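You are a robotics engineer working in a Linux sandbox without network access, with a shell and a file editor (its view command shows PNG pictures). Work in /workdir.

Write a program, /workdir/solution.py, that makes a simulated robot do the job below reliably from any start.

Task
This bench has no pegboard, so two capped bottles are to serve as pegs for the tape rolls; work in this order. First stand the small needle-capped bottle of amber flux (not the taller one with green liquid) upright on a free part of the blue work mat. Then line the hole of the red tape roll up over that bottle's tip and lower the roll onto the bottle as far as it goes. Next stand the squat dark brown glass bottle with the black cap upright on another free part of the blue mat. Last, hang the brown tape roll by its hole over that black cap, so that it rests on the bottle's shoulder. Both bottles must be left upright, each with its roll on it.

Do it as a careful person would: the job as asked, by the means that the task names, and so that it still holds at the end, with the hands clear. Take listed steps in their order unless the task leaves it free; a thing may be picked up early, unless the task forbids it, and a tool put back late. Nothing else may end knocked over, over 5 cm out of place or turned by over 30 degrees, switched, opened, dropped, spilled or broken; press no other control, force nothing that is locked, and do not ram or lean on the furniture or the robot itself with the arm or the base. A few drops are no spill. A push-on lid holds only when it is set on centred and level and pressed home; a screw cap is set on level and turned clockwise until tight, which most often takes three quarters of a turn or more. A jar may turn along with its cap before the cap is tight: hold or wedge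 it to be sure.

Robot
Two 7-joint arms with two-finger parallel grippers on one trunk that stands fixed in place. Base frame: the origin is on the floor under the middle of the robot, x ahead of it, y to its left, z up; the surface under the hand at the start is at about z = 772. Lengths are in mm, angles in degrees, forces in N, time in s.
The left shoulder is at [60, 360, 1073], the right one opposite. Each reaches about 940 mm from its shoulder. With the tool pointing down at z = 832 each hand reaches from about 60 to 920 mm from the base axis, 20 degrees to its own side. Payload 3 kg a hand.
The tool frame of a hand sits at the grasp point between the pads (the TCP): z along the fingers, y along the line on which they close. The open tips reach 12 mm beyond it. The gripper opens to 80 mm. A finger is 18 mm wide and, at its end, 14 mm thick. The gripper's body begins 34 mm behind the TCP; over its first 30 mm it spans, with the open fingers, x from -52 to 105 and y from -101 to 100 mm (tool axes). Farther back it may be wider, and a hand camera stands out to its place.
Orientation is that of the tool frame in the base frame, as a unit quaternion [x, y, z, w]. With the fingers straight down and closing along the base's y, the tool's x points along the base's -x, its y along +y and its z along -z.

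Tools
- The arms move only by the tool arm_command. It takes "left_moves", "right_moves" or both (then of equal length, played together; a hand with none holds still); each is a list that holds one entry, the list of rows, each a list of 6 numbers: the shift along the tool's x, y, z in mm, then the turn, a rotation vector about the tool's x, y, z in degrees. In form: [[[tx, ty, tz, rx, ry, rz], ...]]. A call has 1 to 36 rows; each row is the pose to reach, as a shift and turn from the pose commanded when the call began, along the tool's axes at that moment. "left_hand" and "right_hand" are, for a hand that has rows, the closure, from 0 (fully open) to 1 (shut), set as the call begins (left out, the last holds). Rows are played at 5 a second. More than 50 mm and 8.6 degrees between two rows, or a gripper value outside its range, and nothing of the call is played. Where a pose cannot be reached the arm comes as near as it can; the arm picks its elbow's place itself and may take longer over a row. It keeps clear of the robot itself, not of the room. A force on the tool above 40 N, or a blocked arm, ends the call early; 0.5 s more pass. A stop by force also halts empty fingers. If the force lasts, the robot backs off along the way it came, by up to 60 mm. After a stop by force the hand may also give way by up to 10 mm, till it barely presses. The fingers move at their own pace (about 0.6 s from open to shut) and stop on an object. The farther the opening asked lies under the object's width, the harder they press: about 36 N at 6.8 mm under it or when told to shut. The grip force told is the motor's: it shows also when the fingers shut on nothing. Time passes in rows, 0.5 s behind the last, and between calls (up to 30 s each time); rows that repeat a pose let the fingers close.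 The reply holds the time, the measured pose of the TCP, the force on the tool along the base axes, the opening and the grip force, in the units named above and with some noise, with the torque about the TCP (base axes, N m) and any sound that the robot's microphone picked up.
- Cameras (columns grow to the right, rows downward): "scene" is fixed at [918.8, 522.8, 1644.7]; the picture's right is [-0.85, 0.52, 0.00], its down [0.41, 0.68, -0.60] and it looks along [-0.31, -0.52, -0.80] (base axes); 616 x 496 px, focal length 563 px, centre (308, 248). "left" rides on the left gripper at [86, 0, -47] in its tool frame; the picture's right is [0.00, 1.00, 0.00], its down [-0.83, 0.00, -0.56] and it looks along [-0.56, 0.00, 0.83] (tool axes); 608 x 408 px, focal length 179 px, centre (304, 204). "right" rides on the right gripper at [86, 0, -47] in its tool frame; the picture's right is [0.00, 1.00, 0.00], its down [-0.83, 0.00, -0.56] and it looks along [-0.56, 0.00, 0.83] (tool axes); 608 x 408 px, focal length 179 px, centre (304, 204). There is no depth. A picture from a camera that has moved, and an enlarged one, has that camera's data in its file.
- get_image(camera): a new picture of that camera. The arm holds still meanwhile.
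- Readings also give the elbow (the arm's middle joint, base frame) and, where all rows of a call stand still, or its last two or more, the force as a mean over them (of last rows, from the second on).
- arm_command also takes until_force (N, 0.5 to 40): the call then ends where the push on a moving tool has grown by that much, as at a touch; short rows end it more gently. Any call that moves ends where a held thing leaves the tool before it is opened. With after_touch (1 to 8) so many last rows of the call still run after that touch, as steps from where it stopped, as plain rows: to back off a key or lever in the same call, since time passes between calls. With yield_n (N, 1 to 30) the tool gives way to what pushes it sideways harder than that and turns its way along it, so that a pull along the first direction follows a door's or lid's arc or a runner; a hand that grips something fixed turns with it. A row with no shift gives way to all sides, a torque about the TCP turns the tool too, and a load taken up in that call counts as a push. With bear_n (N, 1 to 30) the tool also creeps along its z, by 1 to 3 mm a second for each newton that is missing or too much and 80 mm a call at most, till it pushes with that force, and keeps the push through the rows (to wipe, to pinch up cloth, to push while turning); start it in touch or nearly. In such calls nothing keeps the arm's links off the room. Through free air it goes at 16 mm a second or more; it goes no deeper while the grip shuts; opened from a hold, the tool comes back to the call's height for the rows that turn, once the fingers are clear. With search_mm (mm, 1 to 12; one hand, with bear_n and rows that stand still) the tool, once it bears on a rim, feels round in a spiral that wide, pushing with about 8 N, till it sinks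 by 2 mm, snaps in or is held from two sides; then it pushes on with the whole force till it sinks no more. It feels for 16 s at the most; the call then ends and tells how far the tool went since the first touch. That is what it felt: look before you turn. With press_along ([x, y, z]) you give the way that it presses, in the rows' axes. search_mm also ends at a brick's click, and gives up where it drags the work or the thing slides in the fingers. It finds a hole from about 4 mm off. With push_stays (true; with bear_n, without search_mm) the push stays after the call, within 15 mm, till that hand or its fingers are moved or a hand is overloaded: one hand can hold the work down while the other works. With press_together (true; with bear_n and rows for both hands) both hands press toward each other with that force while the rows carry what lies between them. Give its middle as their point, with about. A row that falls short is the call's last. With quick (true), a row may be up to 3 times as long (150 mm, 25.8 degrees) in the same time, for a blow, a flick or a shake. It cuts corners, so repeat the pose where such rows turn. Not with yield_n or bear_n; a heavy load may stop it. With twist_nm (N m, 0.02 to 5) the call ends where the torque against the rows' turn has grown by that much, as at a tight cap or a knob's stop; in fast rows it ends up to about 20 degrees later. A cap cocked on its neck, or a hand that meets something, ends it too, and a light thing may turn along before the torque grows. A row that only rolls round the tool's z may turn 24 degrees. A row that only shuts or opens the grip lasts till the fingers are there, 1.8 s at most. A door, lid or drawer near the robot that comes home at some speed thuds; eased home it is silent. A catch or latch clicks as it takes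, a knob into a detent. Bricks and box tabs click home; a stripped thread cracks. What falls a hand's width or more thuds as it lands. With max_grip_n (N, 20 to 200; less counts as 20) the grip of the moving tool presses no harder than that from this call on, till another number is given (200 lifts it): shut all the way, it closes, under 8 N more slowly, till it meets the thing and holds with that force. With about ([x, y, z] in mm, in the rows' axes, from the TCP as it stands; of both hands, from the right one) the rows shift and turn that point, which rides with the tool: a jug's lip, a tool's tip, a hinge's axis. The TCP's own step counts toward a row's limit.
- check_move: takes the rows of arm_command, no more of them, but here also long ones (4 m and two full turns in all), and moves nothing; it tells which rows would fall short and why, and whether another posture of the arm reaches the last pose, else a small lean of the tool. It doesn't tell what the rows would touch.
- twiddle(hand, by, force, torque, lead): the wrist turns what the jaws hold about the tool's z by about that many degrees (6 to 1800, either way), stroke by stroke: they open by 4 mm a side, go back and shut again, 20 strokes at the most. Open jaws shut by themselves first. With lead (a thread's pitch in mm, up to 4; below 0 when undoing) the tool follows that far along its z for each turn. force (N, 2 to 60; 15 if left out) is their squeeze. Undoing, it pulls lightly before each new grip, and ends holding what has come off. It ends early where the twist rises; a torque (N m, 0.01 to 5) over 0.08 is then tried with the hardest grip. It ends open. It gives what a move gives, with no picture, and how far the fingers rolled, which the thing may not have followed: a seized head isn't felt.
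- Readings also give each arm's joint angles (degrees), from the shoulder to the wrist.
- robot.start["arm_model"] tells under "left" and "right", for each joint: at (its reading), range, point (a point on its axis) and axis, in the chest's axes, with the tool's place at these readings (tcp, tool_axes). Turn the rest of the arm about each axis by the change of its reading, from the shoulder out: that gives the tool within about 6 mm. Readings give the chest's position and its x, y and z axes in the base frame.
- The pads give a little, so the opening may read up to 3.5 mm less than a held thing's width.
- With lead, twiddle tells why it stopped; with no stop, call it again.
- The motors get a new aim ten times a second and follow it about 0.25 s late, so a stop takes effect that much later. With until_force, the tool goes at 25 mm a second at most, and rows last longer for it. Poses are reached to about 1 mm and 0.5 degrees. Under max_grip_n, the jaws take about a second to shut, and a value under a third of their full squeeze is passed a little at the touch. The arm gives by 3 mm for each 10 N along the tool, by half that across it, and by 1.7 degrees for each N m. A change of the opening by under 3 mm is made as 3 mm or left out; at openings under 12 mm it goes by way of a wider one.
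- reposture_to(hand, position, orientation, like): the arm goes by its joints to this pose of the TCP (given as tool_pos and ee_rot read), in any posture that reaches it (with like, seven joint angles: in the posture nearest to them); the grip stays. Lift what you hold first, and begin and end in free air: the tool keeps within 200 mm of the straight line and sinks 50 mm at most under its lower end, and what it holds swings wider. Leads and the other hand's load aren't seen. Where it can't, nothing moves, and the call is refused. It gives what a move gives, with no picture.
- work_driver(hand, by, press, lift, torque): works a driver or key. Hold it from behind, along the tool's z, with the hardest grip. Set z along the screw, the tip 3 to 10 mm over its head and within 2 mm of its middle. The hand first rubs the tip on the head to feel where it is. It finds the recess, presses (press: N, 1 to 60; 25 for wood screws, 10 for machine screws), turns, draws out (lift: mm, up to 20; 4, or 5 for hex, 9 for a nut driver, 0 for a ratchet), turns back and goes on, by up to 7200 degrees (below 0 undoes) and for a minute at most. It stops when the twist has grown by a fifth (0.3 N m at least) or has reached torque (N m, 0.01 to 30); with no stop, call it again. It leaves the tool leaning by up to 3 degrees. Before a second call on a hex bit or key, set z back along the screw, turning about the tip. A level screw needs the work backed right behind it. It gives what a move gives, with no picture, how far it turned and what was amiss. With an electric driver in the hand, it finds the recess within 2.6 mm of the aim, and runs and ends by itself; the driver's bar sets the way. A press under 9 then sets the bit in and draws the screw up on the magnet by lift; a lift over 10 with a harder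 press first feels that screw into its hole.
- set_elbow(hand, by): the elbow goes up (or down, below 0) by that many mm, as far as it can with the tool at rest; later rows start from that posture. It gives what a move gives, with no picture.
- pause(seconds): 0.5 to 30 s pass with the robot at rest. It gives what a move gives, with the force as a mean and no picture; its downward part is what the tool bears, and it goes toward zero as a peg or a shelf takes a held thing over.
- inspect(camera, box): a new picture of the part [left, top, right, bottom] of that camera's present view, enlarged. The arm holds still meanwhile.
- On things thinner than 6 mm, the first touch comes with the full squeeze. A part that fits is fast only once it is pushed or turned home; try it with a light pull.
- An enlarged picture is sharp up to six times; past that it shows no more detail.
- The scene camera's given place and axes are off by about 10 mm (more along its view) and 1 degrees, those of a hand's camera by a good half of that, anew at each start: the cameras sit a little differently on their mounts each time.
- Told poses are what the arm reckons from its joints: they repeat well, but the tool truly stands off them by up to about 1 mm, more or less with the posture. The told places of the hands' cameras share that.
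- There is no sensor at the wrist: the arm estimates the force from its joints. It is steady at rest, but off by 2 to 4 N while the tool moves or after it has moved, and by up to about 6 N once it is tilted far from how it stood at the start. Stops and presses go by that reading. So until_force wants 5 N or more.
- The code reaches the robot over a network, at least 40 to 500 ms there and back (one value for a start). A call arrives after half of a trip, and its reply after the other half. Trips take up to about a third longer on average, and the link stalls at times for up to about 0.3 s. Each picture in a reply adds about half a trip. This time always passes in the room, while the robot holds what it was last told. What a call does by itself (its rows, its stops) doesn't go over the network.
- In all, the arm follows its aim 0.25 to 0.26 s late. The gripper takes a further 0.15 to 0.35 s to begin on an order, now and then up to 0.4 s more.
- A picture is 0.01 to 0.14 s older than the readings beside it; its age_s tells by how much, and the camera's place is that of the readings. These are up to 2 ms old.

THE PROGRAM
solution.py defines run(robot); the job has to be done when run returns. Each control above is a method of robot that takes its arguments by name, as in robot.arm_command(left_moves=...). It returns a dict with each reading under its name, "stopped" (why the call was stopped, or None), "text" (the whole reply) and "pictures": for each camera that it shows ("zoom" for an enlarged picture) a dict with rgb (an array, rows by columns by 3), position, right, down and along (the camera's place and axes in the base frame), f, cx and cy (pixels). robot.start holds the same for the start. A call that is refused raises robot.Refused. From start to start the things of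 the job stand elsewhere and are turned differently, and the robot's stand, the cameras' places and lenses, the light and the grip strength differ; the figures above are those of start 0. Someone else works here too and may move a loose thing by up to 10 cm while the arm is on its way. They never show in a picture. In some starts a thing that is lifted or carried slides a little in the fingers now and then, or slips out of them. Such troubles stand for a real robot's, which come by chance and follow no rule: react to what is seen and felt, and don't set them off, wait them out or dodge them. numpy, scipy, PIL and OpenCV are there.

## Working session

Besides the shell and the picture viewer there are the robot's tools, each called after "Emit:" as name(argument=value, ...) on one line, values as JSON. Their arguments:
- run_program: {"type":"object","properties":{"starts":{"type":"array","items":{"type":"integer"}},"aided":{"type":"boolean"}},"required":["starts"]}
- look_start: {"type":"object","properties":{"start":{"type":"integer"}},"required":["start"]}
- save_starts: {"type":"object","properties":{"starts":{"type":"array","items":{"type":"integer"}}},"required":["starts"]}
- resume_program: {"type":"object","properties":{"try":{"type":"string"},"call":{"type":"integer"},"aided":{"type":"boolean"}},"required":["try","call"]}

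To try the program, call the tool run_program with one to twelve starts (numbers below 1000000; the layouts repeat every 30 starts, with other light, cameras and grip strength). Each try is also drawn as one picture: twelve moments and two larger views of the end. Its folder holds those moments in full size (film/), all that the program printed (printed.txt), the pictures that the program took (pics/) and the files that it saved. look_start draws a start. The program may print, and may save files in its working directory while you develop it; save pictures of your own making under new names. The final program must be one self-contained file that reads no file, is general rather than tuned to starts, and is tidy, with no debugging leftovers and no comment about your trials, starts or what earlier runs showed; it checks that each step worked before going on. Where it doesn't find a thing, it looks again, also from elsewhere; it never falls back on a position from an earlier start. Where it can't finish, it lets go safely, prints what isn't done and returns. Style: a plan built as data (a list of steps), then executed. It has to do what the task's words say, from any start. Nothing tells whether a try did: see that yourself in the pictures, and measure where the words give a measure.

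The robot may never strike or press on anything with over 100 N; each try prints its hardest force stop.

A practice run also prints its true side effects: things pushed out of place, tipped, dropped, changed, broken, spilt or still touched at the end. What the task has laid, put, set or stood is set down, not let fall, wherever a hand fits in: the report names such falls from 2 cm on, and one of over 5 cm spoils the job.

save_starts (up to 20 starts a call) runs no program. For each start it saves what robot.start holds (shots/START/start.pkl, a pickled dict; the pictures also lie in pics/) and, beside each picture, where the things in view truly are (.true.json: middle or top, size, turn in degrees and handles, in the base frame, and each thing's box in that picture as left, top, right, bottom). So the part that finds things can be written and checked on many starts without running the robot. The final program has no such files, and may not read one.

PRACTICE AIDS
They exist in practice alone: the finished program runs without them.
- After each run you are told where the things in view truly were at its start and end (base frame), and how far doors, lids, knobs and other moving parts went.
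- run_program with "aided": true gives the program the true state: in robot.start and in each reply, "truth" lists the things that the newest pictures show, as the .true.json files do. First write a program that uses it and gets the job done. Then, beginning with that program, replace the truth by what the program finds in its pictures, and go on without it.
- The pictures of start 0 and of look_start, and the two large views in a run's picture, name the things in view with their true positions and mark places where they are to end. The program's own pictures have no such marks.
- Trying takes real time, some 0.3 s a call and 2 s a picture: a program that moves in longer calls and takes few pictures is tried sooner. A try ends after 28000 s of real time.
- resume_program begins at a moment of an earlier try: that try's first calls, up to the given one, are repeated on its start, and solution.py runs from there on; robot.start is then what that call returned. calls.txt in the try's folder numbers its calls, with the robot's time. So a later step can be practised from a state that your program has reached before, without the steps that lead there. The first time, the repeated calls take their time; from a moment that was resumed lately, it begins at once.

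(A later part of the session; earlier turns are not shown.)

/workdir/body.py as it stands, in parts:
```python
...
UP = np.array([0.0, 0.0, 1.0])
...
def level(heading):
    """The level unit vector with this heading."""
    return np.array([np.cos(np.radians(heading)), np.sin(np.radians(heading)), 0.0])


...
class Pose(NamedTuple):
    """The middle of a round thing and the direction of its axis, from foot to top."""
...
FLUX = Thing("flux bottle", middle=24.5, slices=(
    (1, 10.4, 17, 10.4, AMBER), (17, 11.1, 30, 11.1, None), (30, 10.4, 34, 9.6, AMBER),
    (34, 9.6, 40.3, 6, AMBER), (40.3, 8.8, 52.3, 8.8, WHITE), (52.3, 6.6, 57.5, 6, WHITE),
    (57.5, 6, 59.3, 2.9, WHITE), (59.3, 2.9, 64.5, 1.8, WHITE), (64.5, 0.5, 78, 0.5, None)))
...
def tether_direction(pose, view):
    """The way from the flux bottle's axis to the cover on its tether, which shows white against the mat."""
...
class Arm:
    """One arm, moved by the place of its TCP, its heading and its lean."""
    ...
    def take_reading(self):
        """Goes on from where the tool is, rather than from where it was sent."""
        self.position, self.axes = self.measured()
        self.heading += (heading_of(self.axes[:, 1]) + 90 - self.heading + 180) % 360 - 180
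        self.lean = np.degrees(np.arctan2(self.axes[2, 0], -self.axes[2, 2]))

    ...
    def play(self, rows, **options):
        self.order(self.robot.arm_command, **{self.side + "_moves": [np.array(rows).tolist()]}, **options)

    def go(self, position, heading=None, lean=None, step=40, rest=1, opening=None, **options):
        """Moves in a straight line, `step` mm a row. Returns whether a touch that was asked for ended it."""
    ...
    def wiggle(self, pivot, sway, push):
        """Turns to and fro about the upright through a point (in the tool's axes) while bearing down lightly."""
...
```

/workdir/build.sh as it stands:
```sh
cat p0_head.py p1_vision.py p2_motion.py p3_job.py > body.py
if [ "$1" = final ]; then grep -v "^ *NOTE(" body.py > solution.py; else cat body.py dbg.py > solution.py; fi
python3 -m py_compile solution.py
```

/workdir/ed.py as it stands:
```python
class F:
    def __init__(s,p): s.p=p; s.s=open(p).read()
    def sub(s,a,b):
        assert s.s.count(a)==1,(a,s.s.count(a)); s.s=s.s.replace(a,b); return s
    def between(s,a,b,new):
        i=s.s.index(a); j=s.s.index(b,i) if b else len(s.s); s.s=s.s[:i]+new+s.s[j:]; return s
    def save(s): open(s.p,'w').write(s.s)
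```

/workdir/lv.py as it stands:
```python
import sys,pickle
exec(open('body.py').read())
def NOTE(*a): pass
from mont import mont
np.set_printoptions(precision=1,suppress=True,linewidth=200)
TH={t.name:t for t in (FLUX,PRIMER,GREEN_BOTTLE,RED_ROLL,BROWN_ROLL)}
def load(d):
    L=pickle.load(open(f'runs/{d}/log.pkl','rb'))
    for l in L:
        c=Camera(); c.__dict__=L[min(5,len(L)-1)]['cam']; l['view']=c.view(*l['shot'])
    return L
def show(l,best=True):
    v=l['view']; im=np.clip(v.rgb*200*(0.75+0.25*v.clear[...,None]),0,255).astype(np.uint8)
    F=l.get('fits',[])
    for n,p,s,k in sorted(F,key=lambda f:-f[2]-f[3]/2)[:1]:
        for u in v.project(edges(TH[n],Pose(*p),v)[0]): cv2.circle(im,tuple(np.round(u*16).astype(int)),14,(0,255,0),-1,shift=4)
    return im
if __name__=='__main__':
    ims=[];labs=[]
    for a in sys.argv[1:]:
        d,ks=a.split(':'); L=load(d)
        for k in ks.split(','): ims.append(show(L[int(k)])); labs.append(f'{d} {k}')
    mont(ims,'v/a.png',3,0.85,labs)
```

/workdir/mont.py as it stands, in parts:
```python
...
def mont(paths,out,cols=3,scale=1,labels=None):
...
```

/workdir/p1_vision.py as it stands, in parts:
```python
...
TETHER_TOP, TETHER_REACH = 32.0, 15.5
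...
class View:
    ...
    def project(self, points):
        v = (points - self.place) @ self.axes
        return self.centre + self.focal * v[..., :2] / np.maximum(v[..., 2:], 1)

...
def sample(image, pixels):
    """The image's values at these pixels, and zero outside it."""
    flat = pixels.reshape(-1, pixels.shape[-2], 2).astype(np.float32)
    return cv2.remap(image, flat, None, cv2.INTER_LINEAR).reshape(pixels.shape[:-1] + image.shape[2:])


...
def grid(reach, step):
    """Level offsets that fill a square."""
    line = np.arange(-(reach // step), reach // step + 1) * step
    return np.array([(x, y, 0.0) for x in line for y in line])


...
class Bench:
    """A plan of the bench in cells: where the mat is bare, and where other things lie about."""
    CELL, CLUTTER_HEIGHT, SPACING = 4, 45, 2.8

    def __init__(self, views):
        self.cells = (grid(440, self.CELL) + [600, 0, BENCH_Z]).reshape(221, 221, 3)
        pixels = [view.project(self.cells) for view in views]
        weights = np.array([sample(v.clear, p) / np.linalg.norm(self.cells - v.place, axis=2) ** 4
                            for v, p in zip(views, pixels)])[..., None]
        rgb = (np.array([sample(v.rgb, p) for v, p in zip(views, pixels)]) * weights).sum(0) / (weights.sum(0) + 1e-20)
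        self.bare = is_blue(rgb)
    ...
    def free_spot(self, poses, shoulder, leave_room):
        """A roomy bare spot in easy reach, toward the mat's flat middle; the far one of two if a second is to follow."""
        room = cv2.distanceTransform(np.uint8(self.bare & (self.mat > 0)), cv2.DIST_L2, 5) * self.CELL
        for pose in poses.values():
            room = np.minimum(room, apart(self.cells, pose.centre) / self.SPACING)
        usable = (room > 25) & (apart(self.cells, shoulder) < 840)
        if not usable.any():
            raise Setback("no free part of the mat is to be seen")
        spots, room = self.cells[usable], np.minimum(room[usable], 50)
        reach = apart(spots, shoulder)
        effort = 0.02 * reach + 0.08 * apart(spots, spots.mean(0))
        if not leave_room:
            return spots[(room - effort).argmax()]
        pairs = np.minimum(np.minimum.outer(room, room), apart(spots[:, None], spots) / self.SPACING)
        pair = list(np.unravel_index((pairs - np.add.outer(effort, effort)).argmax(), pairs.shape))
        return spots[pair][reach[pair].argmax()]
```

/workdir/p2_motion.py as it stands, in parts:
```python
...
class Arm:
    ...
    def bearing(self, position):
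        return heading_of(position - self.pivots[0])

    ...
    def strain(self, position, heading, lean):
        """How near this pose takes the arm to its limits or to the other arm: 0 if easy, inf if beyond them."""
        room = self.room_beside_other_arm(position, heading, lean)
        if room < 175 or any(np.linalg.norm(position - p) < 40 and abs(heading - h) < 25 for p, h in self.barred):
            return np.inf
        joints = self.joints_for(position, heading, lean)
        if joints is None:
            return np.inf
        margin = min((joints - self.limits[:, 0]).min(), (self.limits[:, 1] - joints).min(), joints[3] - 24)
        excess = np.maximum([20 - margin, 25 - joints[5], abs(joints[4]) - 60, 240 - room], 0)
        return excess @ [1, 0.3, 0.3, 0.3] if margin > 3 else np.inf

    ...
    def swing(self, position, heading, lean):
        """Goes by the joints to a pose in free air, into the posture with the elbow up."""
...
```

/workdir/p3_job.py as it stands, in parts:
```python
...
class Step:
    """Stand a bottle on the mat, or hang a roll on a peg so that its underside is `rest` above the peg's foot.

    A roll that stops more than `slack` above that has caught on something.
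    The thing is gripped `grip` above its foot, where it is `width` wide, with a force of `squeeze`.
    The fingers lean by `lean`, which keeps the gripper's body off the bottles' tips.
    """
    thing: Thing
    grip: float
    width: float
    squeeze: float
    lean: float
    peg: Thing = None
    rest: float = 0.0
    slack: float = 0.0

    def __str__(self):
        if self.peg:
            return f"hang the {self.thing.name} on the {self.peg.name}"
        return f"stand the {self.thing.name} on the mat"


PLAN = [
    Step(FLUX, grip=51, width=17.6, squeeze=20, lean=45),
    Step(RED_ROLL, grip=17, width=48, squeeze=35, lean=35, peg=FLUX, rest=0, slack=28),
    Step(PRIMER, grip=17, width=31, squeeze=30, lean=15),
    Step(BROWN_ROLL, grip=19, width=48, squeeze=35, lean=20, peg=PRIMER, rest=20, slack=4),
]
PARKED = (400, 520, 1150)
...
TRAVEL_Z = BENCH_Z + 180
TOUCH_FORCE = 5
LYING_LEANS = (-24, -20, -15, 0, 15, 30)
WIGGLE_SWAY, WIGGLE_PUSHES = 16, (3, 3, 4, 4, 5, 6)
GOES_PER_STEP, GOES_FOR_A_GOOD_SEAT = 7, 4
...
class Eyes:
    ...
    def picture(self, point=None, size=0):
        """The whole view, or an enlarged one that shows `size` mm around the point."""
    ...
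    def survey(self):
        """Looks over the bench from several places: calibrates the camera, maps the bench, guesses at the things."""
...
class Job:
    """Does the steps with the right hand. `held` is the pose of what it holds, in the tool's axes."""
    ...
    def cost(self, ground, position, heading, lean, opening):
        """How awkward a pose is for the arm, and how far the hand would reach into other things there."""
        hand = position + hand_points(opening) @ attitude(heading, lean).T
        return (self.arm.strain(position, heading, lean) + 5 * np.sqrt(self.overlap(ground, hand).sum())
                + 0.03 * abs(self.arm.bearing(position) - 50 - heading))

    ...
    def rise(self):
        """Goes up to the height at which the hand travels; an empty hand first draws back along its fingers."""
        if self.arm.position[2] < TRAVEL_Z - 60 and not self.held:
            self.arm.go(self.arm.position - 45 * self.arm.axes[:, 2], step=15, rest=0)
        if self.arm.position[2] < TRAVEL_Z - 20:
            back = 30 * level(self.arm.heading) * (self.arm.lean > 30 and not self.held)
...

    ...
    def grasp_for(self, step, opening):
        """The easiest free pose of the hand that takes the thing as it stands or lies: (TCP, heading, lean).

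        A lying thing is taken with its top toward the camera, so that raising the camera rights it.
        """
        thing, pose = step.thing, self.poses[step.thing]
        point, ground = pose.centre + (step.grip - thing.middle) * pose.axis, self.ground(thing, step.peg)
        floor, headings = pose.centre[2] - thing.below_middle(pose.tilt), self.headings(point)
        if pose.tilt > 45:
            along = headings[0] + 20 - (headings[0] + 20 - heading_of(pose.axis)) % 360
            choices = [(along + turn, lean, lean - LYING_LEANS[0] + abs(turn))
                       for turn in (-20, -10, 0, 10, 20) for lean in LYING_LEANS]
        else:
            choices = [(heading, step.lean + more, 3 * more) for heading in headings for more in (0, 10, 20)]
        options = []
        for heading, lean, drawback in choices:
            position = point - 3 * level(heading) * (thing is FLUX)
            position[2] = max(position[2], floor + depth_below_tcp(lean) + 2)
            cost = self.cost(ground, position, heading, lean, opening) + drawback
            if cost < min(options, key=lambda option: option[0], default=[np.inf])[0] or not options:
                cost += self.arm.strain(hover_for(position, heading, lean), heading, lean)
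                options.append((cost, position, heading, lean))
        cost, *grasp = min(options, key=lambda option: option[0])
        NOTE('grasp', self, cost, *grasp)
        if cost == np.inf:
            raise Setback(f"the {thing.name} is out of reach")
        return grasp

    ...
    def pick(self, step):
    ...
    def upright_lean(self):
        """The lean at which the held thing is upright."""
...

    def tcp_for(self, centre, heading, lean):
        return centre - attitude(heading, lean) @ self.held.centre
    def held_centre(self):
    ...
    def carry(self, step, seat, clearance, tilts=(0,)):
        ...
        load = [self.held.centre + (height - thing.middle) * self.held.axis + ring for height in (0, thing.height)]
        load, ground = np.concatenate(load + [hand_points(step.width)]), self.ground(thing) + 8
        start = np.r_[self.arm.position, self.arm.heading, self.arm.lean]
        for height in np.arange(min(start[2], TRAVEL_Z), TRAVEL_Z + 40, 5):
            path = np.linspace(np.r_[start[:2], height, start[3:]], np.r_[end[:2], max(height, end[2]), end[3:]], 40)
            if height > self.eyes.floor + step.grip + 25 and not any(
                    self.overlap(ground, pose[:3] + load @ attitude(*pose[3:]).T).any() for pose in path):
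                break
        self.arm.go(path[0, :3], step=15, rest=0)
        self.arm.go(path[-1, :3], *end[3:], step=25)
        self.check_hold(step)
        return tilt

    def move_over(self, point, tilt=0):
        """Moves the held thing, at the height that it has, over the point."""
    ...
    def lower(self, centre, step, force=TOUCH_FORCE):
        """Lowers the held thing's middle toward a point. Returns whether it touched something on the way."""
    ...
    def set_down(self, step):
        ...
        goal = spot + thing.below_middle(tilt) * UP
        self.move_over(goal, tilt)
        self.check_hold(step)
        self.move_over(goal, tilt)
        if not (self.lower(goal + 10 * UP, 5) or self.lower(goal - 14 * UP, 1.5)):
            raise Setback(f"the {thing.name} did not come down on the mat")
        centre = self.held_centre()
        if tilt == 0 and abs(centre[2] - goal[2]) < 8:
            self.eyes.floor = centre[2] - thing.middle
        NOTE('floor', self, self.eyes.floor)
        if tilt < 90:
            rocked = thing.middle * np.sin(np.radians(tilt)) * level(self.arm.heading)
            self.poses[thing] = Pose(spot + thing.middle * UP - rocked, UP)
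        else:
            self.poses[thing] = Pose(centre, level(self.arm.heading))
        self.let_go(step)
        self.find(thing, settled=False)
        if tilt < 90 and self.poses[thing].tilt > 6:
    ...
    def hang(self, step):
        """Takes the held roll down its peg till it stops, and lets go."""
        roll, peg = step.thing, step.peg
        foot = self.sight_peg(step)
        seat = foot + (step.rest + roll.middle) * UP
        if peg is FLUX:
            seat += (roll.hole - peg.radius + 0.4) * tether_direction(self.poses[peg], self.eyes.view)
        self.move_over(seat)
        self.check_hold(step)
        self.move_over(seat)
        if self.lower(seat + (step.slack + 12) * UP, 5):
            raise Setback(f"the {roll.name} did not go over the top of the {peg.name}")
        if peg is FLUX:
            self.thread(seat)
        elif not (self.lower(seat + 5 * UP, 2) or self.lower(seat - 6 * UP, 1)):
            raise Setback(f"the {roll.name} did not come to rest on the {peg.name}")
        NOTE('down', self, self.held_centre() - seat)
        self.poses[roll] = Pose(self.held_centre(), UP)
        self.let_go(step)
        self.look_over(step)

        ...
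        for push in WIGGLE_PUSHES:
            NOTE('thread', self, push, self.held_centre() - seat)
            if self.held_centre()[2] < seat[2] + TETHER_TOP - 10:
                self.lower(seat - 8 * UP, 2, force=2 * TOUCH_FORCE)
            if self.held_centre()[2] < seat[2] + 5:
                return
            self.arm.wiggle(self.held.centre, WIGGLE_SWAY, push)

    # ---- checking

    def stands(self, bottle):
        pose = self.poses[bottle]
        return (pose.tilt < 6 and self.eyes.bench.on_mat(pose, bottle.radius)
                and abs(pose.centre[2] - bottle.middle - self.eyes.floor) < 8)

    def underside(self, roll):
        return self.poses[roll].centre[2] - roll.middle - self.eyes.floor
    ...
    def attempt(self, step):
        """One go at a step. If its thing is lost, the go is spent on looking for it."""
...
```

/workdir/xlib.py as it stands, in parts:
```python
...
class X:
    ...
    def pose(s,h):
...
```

```bash
cd /workdir && c() { sed -E 's/ q \[[^]]*\]//; s/arm_command //; s/\(right hand\): the force.*/TOUCH/' | cut -c1-135; }
awk '/step stand the brown/{p=1} p' runs/020_start8/dbg.txt | grep -v "arm_command" | awk '!(/fit/ && $2==last){print} {if(/fit/) last=$2}' | c | head -60
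```

```text
136 [19] h-17 l36 step stand the brown bottle on the mat
136 [19] h-17 l36 grasp 1.65 [ 412.  -101.3  782. ] -68.69831482803478 15
   reposture_to t143.8 [397.1, -64.1, 932.3] gap 71.8 F [-0.4, 0.5, 0.6]  
144 [20] h-69 l15 fit brown bottle [ 410.1 -100.7  773.1] tilt 0.2 sup 0.85 like 0.58 err [ 0.1 -0.7 -1.9] ttilt 0
146 [21] h-69 l15 fit brown bottle [ 409.8 -100.4  772.9] tilt 0.7 sup 0.85 like 0.62 err [-0.2 -0.4 -2.1] ttilt 0
150 [22] h-69 l15 fit brown bottle [ 410.  -100.6  773.4] tilt 1.1 sup 0.76 like 0.62 err [-0.  -0.6 -1.6] ttilt 0
154 [22] h-69 l15 carry [600.   24.  760.2] 1.331702322642996 0 [565.5  52.6 801.5 -39.6  13.9]
160 [23] h-40 l14 fit brown bottle [565.1  52.5 828.4] tilt 0.4 sup 0.74 like 0.33 err [ 0.1 -1.5 -1.6] ttilt 1
160 [24] h-40 l14 bare 1.0
163 [25] h-40 l14 fit brown bottle [599.8  24.6 827.9] tilt 0.4 sup 0.72 like 0.32 err [-0.2 -0.4 -2.1] ttilt 1
170 [25] h-40 l14 floor 764.537829851427
174 [26] h-40 l14 fit brown bottle [601.2  25.6 778.8] tilt 9.0 sup 0.56 like 0.91 err [ 0.2 -1.4 -1.2] ttilt 11
174 [26] h-40 l14 step stand the brown bottle on the mat
174 [26] h-40 l14 grasp 0.75 [601.3  25.9 780.7] -39.519195823851135 15
   reposture_to t179.2 [570.0, 51.3, 930.2] gap 55.4 F [-0.7, -1.6, 1.9]  
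179 [27] h-40 l15 fit brown bottle [601.4  26.  777.8] tilt 11.4 sup 0.84 like 0.95 err [ 0.4 -1.  -2.2] ttilt 11
182 [28] h-40 l15 fit brown bottle [600.8  26.1 777.8] tilt 11.6 sup 0.84 like 0.91 err [-0.2 -0.9 -2.2] ttilt 11
186 [29] h-40 l15 fit brown bottle [601.4  25.8 778.8] tilt 11.3 sup 0.79 like 0.63 err [ 0.4 -1.2 -1.2] ttilt 11
190 [29] h-40 l15 carry [596.  284.  764.5] 23.385741594209694 -5 [577.4 243.6 807.6  65.2  12.7]
199 [30] h65 l13 fit brown bottle [577.3 241.9 867.7] tilt 7.9 sup 0.72 like 0.26 err [ 1.3 -1.1 -2.3] ttilt 8
199 [31] h65 l13 bare 1.0
202 [32] h65 l14 fit brown bottle [596.  284.9 867.9] tilt 7.5 sup 0.72 like 0.32 err [ 1.  -1.1 -2.1] ttilt 7
212 [32] h65 l14 floor 764.537829851427
216 [33] h65 l14 fit brown bottle [597.6 284.  775.2] tilt 0.7 sup 0.84 like 0.94 err [ 0.6 -1.  -2.8] ttilt 0
216 [33] h65 l14 step hang the brown roll on the brown bottle
216 [33] h65 l14 grasp 0.75 [433.3  66.7 784. ] -26.193453078303087 20
   reposture_to t223.8 [384.4, 90.1, 934.0] gap 55.4 F [1.0, -1.8, 2.2]  
224 [34] h-26 l20 fit brown roll [432.2  70.4 769.6] tilt 0.1 sup 0.96 like 0.94 err [ 0.2 -0.6 -2.4] ttilt 0
226 [35] h-26 l20 fit brown roll [431.8  70.4 770.2] tilt 0.1 sup 0.87 like 0.93 err [-0.2 -0.6 -1.8] ttilt 0
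230 [36] h-26 l20 fit brown roll [431.7  70.  770.5] tilt 0.3 sup 0.74 like 0.70 err [-0.3 -1.  -1.5] ttilt 0
234 [36] h-26 l20 carry [597.6 284.  784.5] 3.0265876258968447 0 [568.8 249.5 832.6  50.1  20.1]
239 [37] h50 l20 fit brown roll [568.4 249.4 830.4] tilt 0.3 sup 0.93 like 0.26 err [ 0.4 -1.6 -1.6] ttilt 0
239 [38] h50 l20 fit brown bottle [597.5 284.2 775.7] tilt 0.2 sup 0.95 like 0.95 err [ 0.5 -0.8 -2.3] ttilt 0
242 [39] h50 l20 fit brown roll [597.4 285.4 830.7] tilt 0.1 sup 0.88 like 0.28 err [ 0.4 -0.6 -1.3] ttilt 0
   reposture_to t258.1 [560.0, 59.5, 950.7] gap 46.4 F [-1.4, -1.3, -0.4]  
258 [39] h10 l15 carry [588.   64.  764.5] 3.9205210090388762 0 [581.8 108.2 808.3 -81.2  20.2]
264 [40] h-81 l20 fit brown roll [581.  108.8 937.5] tilt 0.1 sup 0.88 like 0.18 err [-0.  -0.2 -1.5] ttilt 0
264 [41] h-81 l20 bare 1.0
267 [42] h-81 l20 fit brown roll [587.9  64.4 936.1] tilt 0.2 sup 0.83 like 0.35 err [-0.1 -0.6 -1.9] ttilt 0
280 [42] h-81 l20 floor 761.5905280972461
285 [43] h-81 l20 fit brown roll [588.5  63.6 772.8] tilt 0.1 sup 0.97 like 0.94 err [ 0.5 -0.4 -2.2] ttilt 0
285 [44] h-81 l20 fit brown roll [588.6  63.5 772.9] tilt 0.1 sup 0.97 like 0.94 err [ 0.6 -0.5 -2.1] ttilt 0
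285 [45] h-81 l20 fit brown bottle [597.3 284.9 774.9] tilt 4.2 sup 0.53 like 0.30 err [ 0.3 -0.1 -3.1] ttilt 0
   reposture_to t296.4 [488.9, 303.2, 945.1] gap 72.2 F [0.2, -2.6, 0.6]  
296 [47] h-10 l30 fit brown bottle [598.  284.2 775.4] tilt 0.7 sup 0.86 like 0.92 err [ 1.  -0.8 -2.6] ttilt 0
296 [47] h-10 l30 step hang the brown roll on the brown bottle
296 [47] h-10 l30 grasp 26.487421187772448 [588.6  63.5 779.9] -81.30690542919174 20
   reposture_to t299.3 [580.9, 117.0, 930.1] gap 72.2 F [-0.4, -2.4, 1.5]  
299 [48] h-81 l20 fit brown roll [588.6  63.3 772.4] tilt 0.1 sup 0.96 like 0.96 err [ 0.6 -0.7 -2.6] ttilt 0
302 [49] h-81 l20 fit brown roll [588.5  63.7 772.9] tilt 0.1 sup 0.97 like 0.93 err [ 0.5 -0.3 -2.1] ttilt 0
306 [50] h-81 l20 fit brown roll [588.3  63.9 773.3] tilt 0.2 sup 0.95 like 0.78 err [ 0.3 -0.1 -1.7] ttilt 0
309 [50] h-81 l20 carry [598.  284.2 781.6] 7.775052818610374 0 [568.9 249.4 828.9  50.1  20.5]
316 [51] h50 l20 fit brown roll [569.2 248.6 863.3] tilt 0.5 sup 0.92 like 0.24 err [ 0.2 -1.4 -1.7] ttilt 1
316 [52] h50 l20 fit brown bottle [597.7 284.2 775.4] tilt 0.2 sup 0.94 like 0.95 err [ 0.7 -0.8 -2.6] ttilt 0
319 [53] h50 l21 fit brown roll [596.5 284.6 862.9] tilt 0.5 sup 0.84 like 0.24 err [ 0.5 -1.4 -2.1] ttilt 1
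330 [53] h50 l21 down [-0.  -0.1 -1.6]
334 [54] h50 l21 fit brown roll [597.5 284.3 791.6] tilt 0.1 sup 0.97 like 0.94 err [ 0.5 -0.7 -2.4] ttilt 0
334 [55] h50 l21 fit red roll [597.3 151.4 771. ] tilt 3.6 sup 0.07 like 0.00 err [-11.7 -13.6  -1. ] ttilt 0
   reposture_to t349.5 [504.7, 196.0, 945.0] gap 72.2 F [-0.6, -1.6, -2.1]  
350 [57] h-16 l30 fit red roll [609.8 164.4 770.6] tilt 0.7 sup 0.79 like 0.78 err [ 0.8 -0.6 -1.4] ttilt 0
```

```bash
cd /workdir && python3 - <<'E'
from ed import F
f=F('p3_job.py')
f.sub('''    The thing is gripped `grip` above its foot, where it is `width` wide, with a force of `squeeze`.
    The fingers lean by `lean`, which keeps the gripper's body off the bottles' tips.
''','''    The thing is gripped `grip` above its foot, where it is `width` wide, with a force of `squeeze`.
    The fingers lean by `lean` and stay `behind` its axis, which keeps the gripper's body off the bottles' tips.
''')
f.sub('''    lean: float
    peg''','''    lean: float
    behind: float = 0.0
    peg''')
f.sub('squeeze=20, lean=45)','squeeze=20, lean=45, behind=3)')
f.sub('squeeze=35, lean=35, peg=FLUX','squeeze=35, lean=40, behind=3, peg=FLUX')
f.sub('point - 3 * level(heading) * (thing is FLUX)','point - step.behind * level(heading)')
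f.sub('''        if peg is FLUX:
            seat += (roll.hole - peg.radius + 0.4) * tether_direction(self.poses[peg], self.eyes.view)
''','''        if peg is FLUX:
            outward = tether_direction(self.poses[peg], self.eyes.view)
            seat += (roll.hole - peg.radius + 0.3) * outward
''')
f.sub('self.thread(seat)','self.thread(seat, outward)')
f.save()
E
cat > x4.py <<'E'

RNG=np.random.default_rng(1); OUT=open('exp.txt','w')
STRATS={'A':[(0,0),(-.7,-.7),(.7,.7),(-1.4,-1.4),(1.4,1.4),(0,0)],'B':[(1.3,-1.0)]*6}
def height(self,seat): return self.held_centre()[2]-seat[2]
def thread(self,seat,outward):
    bias=np.r_[RNG.normal(0,.4,2),0]; seat=seat+bias; log=[]
    heading,lean=self.arm.heading+RNG.uniform(-12,12),self.upright_lean()
    for first,second in STRATS[self.strat]:
        if height(self,seat)>29:
            p=seat+first*outward
            self.arm.go(self.tcp_for(p+39*UP,heading,lean),heading,lean,step=4)
            self.lower(p+35.5*UP,2) or self.lower(p+24*UP,1)
            log.append('t%.1f'%height(self,seat))
            if first!=second and height(self,seat)>29:
                self.arm.take_reading(); self.arm.go(self.arm.position+1.0*UP,rest=0)
                self.arm.go(self.arm.position+(second-first)*outward,step=1,rest=0)
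        if height(self,seat)>26:
            self.arm.wiggle(self.held.centre,16,4); log.append('w%.1f'%height(self,seat))
        if height(self,seat)<29:
            self.lower(seat-8*UP,2,force=10); log.append('l%.1f'%height(self,seat))
        if height(self,seat)<5: break
    print(self.strat,bias[:2],*log,file=OUT,flush=True)
    for k in range(4):
        for h,tw in zip(np.arange(height(self,seat),46,5),[16,-16]*9):
            self.arm.go(self.tcp_for(seat+h*UP,heading+tw,lean),heading+tw,lean,step=5,rest=0)
        self.eyes.picture()
        if TRUTH['flux bottle']['centre'][2]<790: break
        self.lower(seat-3*UP,3,force=10); self.arm.wiggle(self.held.centre,16,3)
    self.arm.go(self.tcp_for(seat+100*UP,heading,lean),heading,lean,step=10)
    raise StopIteration
Job.thread=thread
def _run(robot):
    job=Job(robot); Arm(robot,'left').go(PARKED); job.eyes.survey(); job.attempt(PLAN[0]); job.pick(PLAN[1])
    for k in range(14):
        job.strat='AB'[k%2]
        try: job.hang(PLAN[1])
        except StopIteration: pass
E
sh build.sh; cat body.py dbg.py x4.py > solution.py
```

```text
(no output)
```

Emit:
run_program(starts=[3,5,9], aided=true)

```text
start 3: the program ran to its end; ended at 221 s after 112 calls; force stops 0; side effects: stock tape is still touched; picture: runs/021_start3/film.png
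truly, at the start (base frame, mm): flux bottle middle [882.0, -40.0, 786.0], turned -115.0 degrees; silicone work mat middle [700.0, 150.0, 763.0], turned -90.0 degrees; double sided tape roll middle [456.0, 74.0, 769.0], turned 98.0 degrees; primer bottle middle [410.0, -150.0, 775.0], turned -90.0 degrees; heat tape roll middle [458.0, -51.0, 772.0], turned 45.0 degrees; left mouse button middle [682.0, -239.0, 797.0], slid to -0.0 (shut 0.0, open 1.0); computer mouse middle [655.0, -227.0, 792.0], turned 4.0 degrees; right mouse button middle [680.0, -213.0, 797.0], slid to -0.0 (shut 0.0, open 1.0); bottle cap middle [410.0, -150.0, 790.0], turned -90.0 degrees; mouse pad middle [748.0, -254.0, 774.0], turned -89.0 degrees; magnet pin middle [722.0, 147.0, 776.0], turned -86.0 degrees; hot air hose middle [652.0, 410.0, 787.0]; magnet pin middle [761.0, 175.0, 776.0], turned -86.0 degrees; tweezer leg middle [713.0, 74.0, 767.0], turned to -0.0 degrees (shut 0.0, open 5.0); phone mainboard middle [761.0, 148.0, 776.0], turned -86.0 degrees; magnet pin middle [759.0, 121.0, 776.0], turned -86.0 degrees
truly, at the end (base frame, mm): flux bottle middle [584.0, 155.0, 870.0], turned -150.0 degrees; silicone work mat middle [700.0, 150.0, 763.0], turned -90.0 degrees; double sided tape roll middle [582.0, 153.0, 871.0], turned 122.0 degrees; primer bottle middle [410.0, -150.0, 775.0], turned -90.0 degrees; heat tape roll middle [458.0, -51.0, 772.0], turned 45.0 degrees; needle cap middle [581.0, 152.0, 897.0], turned -150.0 degrees; magnet pin middle [722.0, 147.0, 776.0], turned -85.0 degrees; tweezer leg middle [713.0, 74.0, 767.0], turned to -0.0 degrees (shut 0.0, open 5.0); tweezers middle [709.0, 67.0, 767.0], turned -159.0 degrees; opening card middle [680.0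, 16.0, 764.0], turned -20.0 degrees; magnet pin middle [761.0, 175.0, 776.0], turned -85.0 degrees; magnet pin middle [759.0, 121.0, 776.0], turned -85.0 degrees; phone mainboard middle [761.0, 148.0, 776.0], turned -85.0 degrees; magnet pin middle [788.0, 123.0, 776.0], turned -85.0 degrees; board holder plate middle [786.0, 143.0, 769.0], turned -104.0 degrees; magnet pin middle [799.0, 159.0, 776.0], turned -85.0 degrees
truly, parts that move: left mouse button slides from 0 (shut) to 1 (open) mm: -0 at the start, -0 to -0 on the way, -0 at the end; right mouse button slides from 0 (shut) to 1 (open) mm: -0 at the start, -0 to -0 on the way, -0 at the end; tweezer leg turns from 0 (shut) to 5 (open) degrees: -0 at the start, -0 to -0 on the way, -0 at the end; remover rod turns from 0 (shut) to 360 (open) degrees: 0 at the start, 0 to 0 on the way, 0 at the end; pgdn key slides from 0 (shut) to 2 (open) mm: -0 at the start, -0 to -0 on the way, -0 at the end; pgup key slides from 0 (shut) to 2 (open) mm: -0 at the start, -0 to -0 on the way, -0 at the end; right key slides from 0 (shut) to 2 (open) mm: -0 at the start, -0 to -0 on the way, -0 at the end; rshift key slides from 0 (shut) to 2 (open) mm: -0 at the start, -0 to -0 on the way, -0 at the end
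Traceback (most recent call last):
  File "solution.py", line 1139, in run
    try: _run(Spy(robot))
         ~~~~^^^^^^^^^^^^
  File "solution.py", line 1178, in _run
    try: job.hang(PLAN[1])
         ~~~~~~~~^^^^^^^^^
  File "solution.py", line 978, in hang
    foot = self.sight_peg(step)
  File "solution.py", line 968, in sight_peg
    raise Setback(f"the {peg.name} does not stand on the mat")
<run_path>.Setback: the flux bottle does not stand on the mat

pics 29 real 720 [('flux bo', [584.0, 155.0, 870.0], 3), ('red rol', [582.0, 153.0, 871.0], 0), ('brown b', [410.0, -150.0, 775.0], 0), ('brown r', [458.0, -51.0, 772.0], 0)]

start 5: the program ran to its end; ended at 103 s after 52 calls; force stops 0; side effects: stock tape is still touched; picture: runs/021_start5/film.png
truly, at the start (base frame, mm): flux bottle middle [882.0, -40.0, 786.0], turned -115.0 degrees; silicone work mat middle [700.0, 150.0, 763.0], turned -90.0 degrees; double sided tape roll middle [427.0, 202.0, 769.0], turned 80.0 degrees; primer bottle middle [410.0, -150.0, 775.0], turned -90.0 degrees; heat tape roll middle [376.0, 2.0, 772.0], turned 80.0 degrees; bottle cap middle [410.0, -150.0, 790.0], turned -90.0 degrees; computer mouse middle [655.0, -227.0, 792.0], turned 4.0 degrees; right mouse button middle [680.0, -213.0, 797.0], slid to -0.0 (shut 0.0, open 1.0); left mouse button middle [682.0, -239.0, 797.0], slid to -0.0 (shut 0.0, open 1.0); glue remover middle [754.0, -124.0, 788.0], turned 9.0 degrees; mouse pad middle [748.0, -254.0, 774.0], turned -89.0 degrees; precision screwdriver middle [740.0, -59.0, 772.0], turned -4.0 degrees; toothbrush middle [746.0, -41.0, 772.0], turned -4.0 degrees; opening card middle [680.0, 16.0, 764.0], turned -20.0 degrees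; phone back cover middle [803.0, -227.0, 781.0], turned -94.0 degrees; slim screwdriver middle [785.0, -79.0, 764.0], turned 0.0 degrees
truly, at the end (base frame, mm): flux bottle middle [620.0, 128.0, 787.0], turned -159.0 degrees; silicone work mat middle [700.0, 150.0, 763.0], turned -90.0 degrees; double sided tape roll middle [441.0, 164.0, 819.0], turned 128.0 degrees; primer bottle middle [410.0, -150.0, 775.0], turned -90.0 degrees; heat tape roll middle [376.0, 2.0, 772.0], turned 80.0 degrees; needle cap middle [617.0, 127.0, 814.0], turned -159.0 degrees; magnet pin middle [722.0, 147.0, 776.0], turned -86.0 degrees; opening card middle [680.0, 16.0, 764.0], turned -20.0 degrees; tweezer leg middle [713.0, 74.0, 767.0], turned to -0.0 degrees (shut 0.0, open 5.0); tweezers middle [709.0, 67.0, 767.0], turned -159.0 degrees; hot air hose middle [653.0, 409.0, 787.0]; magnet pin middle [761.0, 175.0, 776.0], turned -86.0 degrees; bottle cap middle [410.0, -150.0, 790.0], turned -90.0 degrees; magnet pin middle [759.0, 121.0, 776.0], turned -86.0 degrees; phone mainboard middle [761.0, 148.0, 776.0], turned -86.0 degrees; board holder plate middle [787.0, 143.0, 769.0], turned -105.0 degrees
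truly, parts that move: right mouse button slides from 0 (shut) to 1 (open) mm: -0 at the start, -0 to -0 on the way, -0 at the end; left mouse button slides from 0 (shut) to 1 (open) mm: -0 at the start, -0 to -0 on the way, -0 at the end; tweezer leg turns from 0 (shut) to 5 (open) degrees: -0 at the start, -0 to -0 on the way, -0 at the end; remover rod turns from 0 (shut) to 360 (open) degrees: 0 at the start, 0 to 0 on the way, 0 at the end; pgdn key slides from 0 (shut) to 2 (open) mm: -0 at the start, -0 to -0 on the way, -0 at the end; pgup key slides from 0 (shut) to 2 (open) mm: -0 at the start, -0 to -0 on the way, -0 at the end; right key slides from 0 (shut) to 2 (open) mm: -0 at the start, -0 to -0 on the way, -0 at the end; rshift key slides from 0 (shut) to 2 (open) mm: -0 at the start, -0 to -0 on the way, -0 at the end
Traceback (most recent call last):
  File "solution.py", line 1139, in run
    try: _run(Spy(robot))
         ~~~~^^^^^^^^^^^^
  File "solution.py", line 1178, in _run
    try: job.hang(PLAN[1])
         ~~~~~~~~^^^^^^^^^
  File "solution.py", line 978, in hang
    foot = self.sight_peg(step)
  File "solution.py", line 966, in sight_peg
    self.carry(step, np.r_[before.centre[:2], self.eyes.floor + step.rest], peg.height - step.rest + 12)
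    ~~~~~~~~~~^^^^^^^^^^^^^^^^^^^^^^^^^^^^^^^^^^^^^^^^^^^^^^^^^^^^^^^^^^^^^^^^^^^^^^^^^^^^^^^^^^^^^^^^^^
  File "solution.py", line 903, in carry
    self.arm.go(path[-1, :3], *end[3:], step=25)
    ~~~~~~~~~~~^^^^^^^^^^^^^^^^^^^^^^^^^^^^^^^^^
  File "solution.py", line 550, in go
    raise Setback(stopped or "the arm fell short of a pose")
<run_path>.Setback: the arm fell short of a pose

pics 20 real 232 [('flux bo', [620.0, 128.0, 787.0], 0), ('red rol', [441.0, 164.0, 819.0], 0), ('brown b', [410.0, -150.0, 775.0], 0), ('brown r', [376.0, 2.0, 772.0], 0)]

start 9: the program ran to its end; ended at 108 s after 52 calls; force stops 0; side effects: stock tape is still touched; picture: runs/021_start9/film.png
truly, at the start (base frame, mm): flux bottle middle [882.0, -90.0, 786.0], turned -115.0 degrees; silicone work mat middle [700.0, 100.0, 763.0], turned -90.0 degrees; double sided tape roll middle [470.0, 103.0, 769.0], turned -139.0 degrees; primer bottle middle [410.0, -200.0, 775.0], turned -90.0 degrees; heat tape roll middle [345.0, -52.0, 772.0], turned -71.0 degrees; left mouse button middle [682.0, -289.0, 797.0], slid to -0.0 (shut 0.0, open 1.0); computer mouse middle [655.0, -277.0, 792.0], turned 4.0 degrees; right mouse button middle [680.0, -263.0, 797.0], slid to -0.0 (shut 0.0, open 1.0); hot air hose middle [653.0, 359.0, 787.0]; mouse pad middle [748.0, -304.0, 774.0], turned -89.0 degrees; air knob middle [850.0, 363.0, 844.0], turned to 135.0 degrees (shut 0.0, open 270.0); bottle cap middle [410.0, -200.0, 790.0], turned -90.0 degrees; case lid middle [903.0, 413.0, 917.0], turned to -0.0 degrees (shut 0.0, open 150.0); heat knob middle [848.0, 412.0, 848.0], turned to 85.0 degrees (shut 0.0, open 270.0); plastic case middle [903.0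, 413.0, 909.0], turned -81.0 degrees; magnet pin middle [722.0, 97.0, 776.0], turned -86.0 degrees
truly, at the end (base frame, mm): flux bottle middle [623.0, 92.0, 787.0], turned -171.0 degrees; silicone work mat middle [700.0, 100.0, 763.0], turned -90.0 degrees; double sided tape roll middle [513.0, 176.0, 847.0], turned -103.0 degrees; primer bottle middle [410.0, -200.0, 775.0], turned -90.0 degrees; heat tape roll middle [345.0, -52.0, 772.0], turned -71.0 degrees; needle cap middle [620.0, 92.0, 814.0], turned -171.0 degrees; hot air hose middle [653.0, 359.0, 787.0]; magnet pin middle [722.0, 97.0, 776.0], turned -86.0 degrees; magnet pin middle [761.0, 125.0, 776.0], turned -86.0 degrees; tweezer leg middle [713.0, 24.0, 767.0], turned to -0.0 degrees (shut 0.0, open 5.0); tweezers middle [709.0, 17.0, 767.0], turned -159.0 degrees; phone mainboard middle [761.0, 98.0, 776.0], turned -86.0 degrees; opening card middle [680.0, -34.0, 764.0], turned -20.0 degrees; board holder plate middle [787.0, 93.0, 769.0], turned -105.0 degrees; magnet pin middle [788.0, 73.0, 776.0], turned -86.0 degrees; magnet pin middle [799.0, 109.0, 776.0], turned -86.0 degrees
truly, parts that move: left mouse button slides from 0 (shut) to 1 (open) mm: -0 at the start, -0 to -0 on the way, -0 at the end; right mouse button slides from 0 (shut) to 1 (open) mm: -0 at the start, -0 to -0 on the way, -0 at the end; air knob turns from 0 (shut) to 270 (open) degrees: 135 at the start, 135 to 135 on the way, 135 at the end; case lid turns from 0 (shut) to 150 (open) degrees: -0 at the start, -0 to -0 on the way, -0 at the end; heat knob turns from 0 (shut) to 270 (open) degrees: 85 at the start, 85 to 85 on the way, 85 at the end; tweezer leg turns from 0 (shut) to 5 (open) degrees: -0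 at the start, -0 to -0 on the way, -0 at the end; scroll wheel turns from 0 (shut) to 360 (open) degrees: 0 at the start, 0 to 0 on the way, 0 at the end; remover rod turns from 0 (shut) to 360 (open) degrees: 0 at the start, 0 to 0 on the way, 0 at the end
Traceback (most recent call last):
  File "solution.py", line 1139, in run
    try: _run(Spy(robot))
         ~~~~^^^^^^^^^^^^
  File "solution.py", line 1178, in _run
    try: job.hang(PLAN[1])
         ~~~~~~~~^^^^^^^^^
  File "solution.py", line 978, in hang
    foot = self.sight_peg(step)
  File "solution.py", line 966, in sight_peg
    self.carry(step, np.r_[before.centre[:2], self.eyes.floor + step.rest], peg.height - step.rest + 12)
    ~~~~~~~~~~^^^^^^^^^^^^^^^^^^^^^^^^^^^^^^^^^^^^^^^^^^^^^^^^^^^^^^^^^^^^^^^^^^^^^^^^^^^^^^^^^^^^^^^^^^
  File "solution.py", line 903, in carry
    self.arm.go(path[-1, :3], *end[3:], step=25)
    ~~~~~~~~~~~^^^^^^^^^^^^^^^^^^^^^^^^^^^^^^^^^
  File "solution.py", line 550, in go
    raise Setback(stopped or "the arm fell short of a pose")
<run_path>.Setback: the arm fell short of a pose

pics 20 real 246 [('flux bo', [623.0, 92.0, 787.0], 0), ('red rol', [513.0, 177.0, 847.0], 0), ('brown b', [410.0, -200.0, 775.0], 0), ('brown r', [345.0, -52.0, 772.0], 0)]
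```

```bash
cd /workdir; for s in 3 5 9; do echo == $s; cat runs/021_start$s/exp.txt; done
```

```text
== 3
A [0.1 0.3] t33.3 w33.5 t33.5 w33.2 t31.6 w18.6 l1.5
== 5
== 9
```

```bash
cd /workdir
for s in 5 9; do echo == $s; grep -v " fit " runs/021_start$s/dbg.txt | tail -9 | cut -c1-170; done; python3 - <<'E'
import pickle,numpy as np
s=pickle.load(open('/workdir/shots/5/start.pkl','rb')); print(np.array(s['arm_model']['right']['range']).tolist())
E
```

```text
== 5
88 [16] h-198 l40 grasp 5.692858631682717 [381.2 176.5 776.5] -180.6900905361851 40
   arm_command t90.4 [569.5, 154.8, 945.4] gap 80.1 F [-1.5, 0.9, 0.3] q [ 35  63   4  40  29 101  55]  
   reposture_to t91.4 [496.9, 175.2, 914.7] gap 80.1 F [-1.1, 0.9, -0.2] q [ 42  59   1  50  26 101  41]  
   arm_command t93.2 [420.0, 175.9, 821.9] gap 80.1 F [-0.9, 1.1, 0.5] q [46 52  2 76 27 81 37]  
   arm_command t96.5 [381.7, 176.4, 776.1] gap 80.1 F [-0.1, 1.1, 0.5] q [48 53  3 83 29 74 36]  
   arm_command t99.1 [381.8, 176.3, 776.2] gap 46.8 F [-0.2, 1.0, 0.5] q [48 53  3 83 29 74 36]  
99 [19] h-181 l40 carry [620.5 128.1 760.2] 4.899074996176616 0 [580.3 155.1 866.9 -34.   40.1]
   arm_command t100.5 [381.4, 176.2, 806.0] gap 46.8 F [0.3, 0.1, -0.6] q [48 49  3 85 28 75 37]  
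   arm_command t102.5 [444.7, 167.4, 826.1] gap 46.8 F [-2.4, 0.8, 1.4] q [ 52  76   2  30   2 114   7]  
== 9
91 [16] h-57 l40 grasp 6.5926487633876985 [494.2 190.8 777.9] -218.0026783922726 40
   arm_command t93.2 [388.6, 227.7, 944.1] gap 79.7 F [0.2, 0.3, -1.5] q [ 68  46   3  70 -33  91 -46]  
   reposture_to t96.5 [585.3, 119.4, 915.9] gap 79.7 F [0.5, 3.7, -1.0] q [34 48 -1 72 39 79 57]  
   arm_command t98.1 [524.4, 166.5, 823.9] gap 79.7 F [-0.9, 0.9, -0.3] q [39 52  2 79 42 66 55]  
   arm_command t101.6 [494.6, 190.6, 778.5] gap 79.7 F [-1.8, 2.4, 0.6] q [41 56  3 79 43 61 54]  
   arm_command t104.2 [494.7, 190.6, 778.3] gap 46.1 F [-1.3, 1.4, -0.2] q [41 56  4 79 43 61 54]  
104 [19] h-218 l40 carry [623.7  92.9 761.8] 5.749230575176511 0 [593.7 130.2 869.6 -51.2  40.1]
   arm_command t106.3 [493.9, 190.0, 853.2] gap 46.1 F [-0.8, 2.6, -1.3] q [40 47  4 83 42 64 57]  
   arm_command t108.1 [516.1, 176.7, 856.7] gap 46.1 F [0.5, 2.2, -1.0] q [ 40  76   4  28  22 106  43]  
[[-164.0, 164.0], [-99.0, 99.0], [-164.0, 164.0], [6.0, 174.0], [-164.0, 164.0], [-33.0, 179.0], [-209.0, 119.0]]
```

```bash
cd /workdir && python3 - <<'E'
from ed import F
f=F('p3_job.py')
f.sub('WIGGLE_SWAY, WIGGLE_PUSHES = 16, (3, 3, 4, 4, 5, 6)','WIGGLE_SWAY, WIGGLE_PUSH = 16, 4\nTHREADING_SHIFTS = (0, 0.7, -0.7, 1.4, -1.4, 0.35, -0.35, 1.05, -1.05, 2.1)')
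f.between('    def thread(','    # ---- checking','''    def thread(self, seat, outward):
        """Takes the red roll past the cover on the flux bottle's tether, and on down to the mat.

        Its hole only just takes bottle and cover, so it is wiggled at one small shift toward the cover after another.
        """
        heading, lean = self.arm.heading, self.upright_lean()

        def height():
            return self.held_centre()[2] - seat[2]

        for shift in THREADING_SHIFTS:
            if height() > TETHER_TOP - 3:
                aim = seat + shift * outward
                self.arm.go(self.tcp_for(aim + (TETHER_TOP + 7) * UP, heading, lean), heading, lean, step=4)
                if not self.lower(aim + (TETHER_TOP + 3.5) * UP, 2):
                    self.lower(aim + (TETHER_TOP - 8) * UP, 1)
                NOTE('thread', self, shift, self.held_centre() - seat)
            self.arm.wiggle(self.held.centre, WIGGLE_SWAY, WIGGLE_PUSH)
            NOTE('thread', self, 'w', self.held_centre() - seat)
            if 4 < height() < TETHER_TOP - 3:
                self.lower(self.held_centre() - (height() + 8) * UP, 2, force=2 * TOUCH_FORCE)
            if height() <= 4:
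                return

''')
f.sub("self.lower(seat - 6 * UP, 1)","self.lower(seat - 10 * UP, 1)")
f.sub("            self.eyes.floor = centre[2] - thing.middle\n","            self.eyes.floor = min(self.eyes.floor, centre[2] - thing.middle)\n")
f.sub("+ 0.03 * abs(self.arm.bearing(position) - 50 - heading))","+ 0.08 * abs(self.arm.bearing(position) - 50 - heading))")
f.sub('''        self.arm.go(path[0, :3], step=15, rest=0)
        self.arm.go(path[-1, :3], *end[3:], step=25)
''','''        self.arm.go(path[0, :3], step=15, rest=0)
        if any(self.arm.strain(pose[:3], *pose[3:]) == np.inf for pose in path[4:-4:4]):
            self.rise()
            self.arm.swing(np.r_[end[:2], TRAVEL_Z], *end[3:])
        self.arm.go(path[-1, :3], *end[3:], step=25)
''')
f.save()
f=F('p2_motion.py')
f.sub('240 - room]','220 - room]').save()
f=F('p1_vision.py')
f.sub('CELL, CLUTTER_HEIGHT, SPACING = 4, 45, 2.8','CELL, CLUTTER_HEIGHT, SPACING, RIDGED_RIM = 4, 45, 2.5, 25')
f.sub('''        """A roomy bare spot in easy reach, toward the mat's flat middle; the far one of two if a second is to follow."""
        room = cv2.distanceTransform(np.uint8(self.bare & (self.mat > 0)), cv2.DIST_L2, 5) * self.CELL
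''','''        """A roomy bare spot in easy reach, toward the mat's flat middle; the far one of two if another follows."""
        bare, inside = (cv2.distanceTransform(np.uint8(a), cv2.DIST_L2, 5) * self.CELL for a in (self.bare, self.mat))
        room = np.minimum(bare, inside - self.RIDGED_RIM)
''')
f.save()
E
sh build.sh; cat > tv7.py <<'E'
exec(open('lv.py').read().split("if __name__")[0])
ims=[];labs=[]
for d in ('020_start8','020_start7','020_start3','020_start9'):
    L=load(d); V=[l['view'] for l in L[:5]]; b=Bench(V); sh=np.array([60,-360,1073.])
    a=b.free_spot({},sh,True); c=b.free_spot({1:Pose(a,UP)},sh,False); print(d,a,c)
    cells=(grid(260,1)+[660,150,763]).reshape(521,521,3); im=sample(V[2].rgb,V[2].project(cells))
    im=np.clip(im*200,0,255).astype(np.uint8).copy()
    for p in (a,c): cv2.circle(im,(int(p[1]-150+260),int(p[0]-660+260)),24,(255,0,0),2)
    ims.append(im[100:420]); labs.append(d)
mont(ims,'v/a.png',2,1.0,labs)
E
python3 tv7.py
```

```text
020_start8 [624. 260. 765.] [636. 136. 765.]
020_start7 [640. 212. 765.] [632.  88. 765.]
020_start3 [640. 212. 765.] [632.  88. 765.]
020_start9 [640. 164. 765.] [624.  40. 765.]
```

View /workdir/v/a.png

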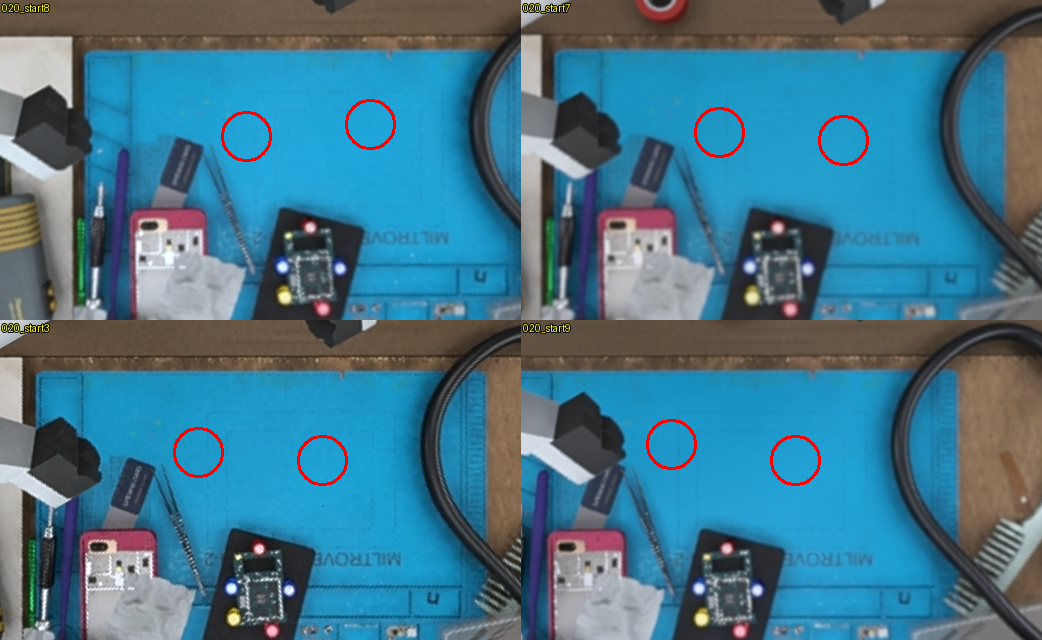

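```bash
cd /workdir
cat > rep.py <<'E'
import sys,re
for d in sys.argv[1:]:
    print('==',d); last=None
    for l in open(f'runs/{d}/dbg.txt'):
        if l.startswith('   '):
            if 'stopped' in l and 'changed by as' not in l: print('   ',re.sub(r' F .*?\] q \[.*?\]','',l.strip())[:150])
        elif re.search(r' (step|grasp|carry|floor) ',l): print(re.sub(r'(\d\.\d)\d+',r'\1',l.strip())[:110])
E
```

```text
(no output)
```

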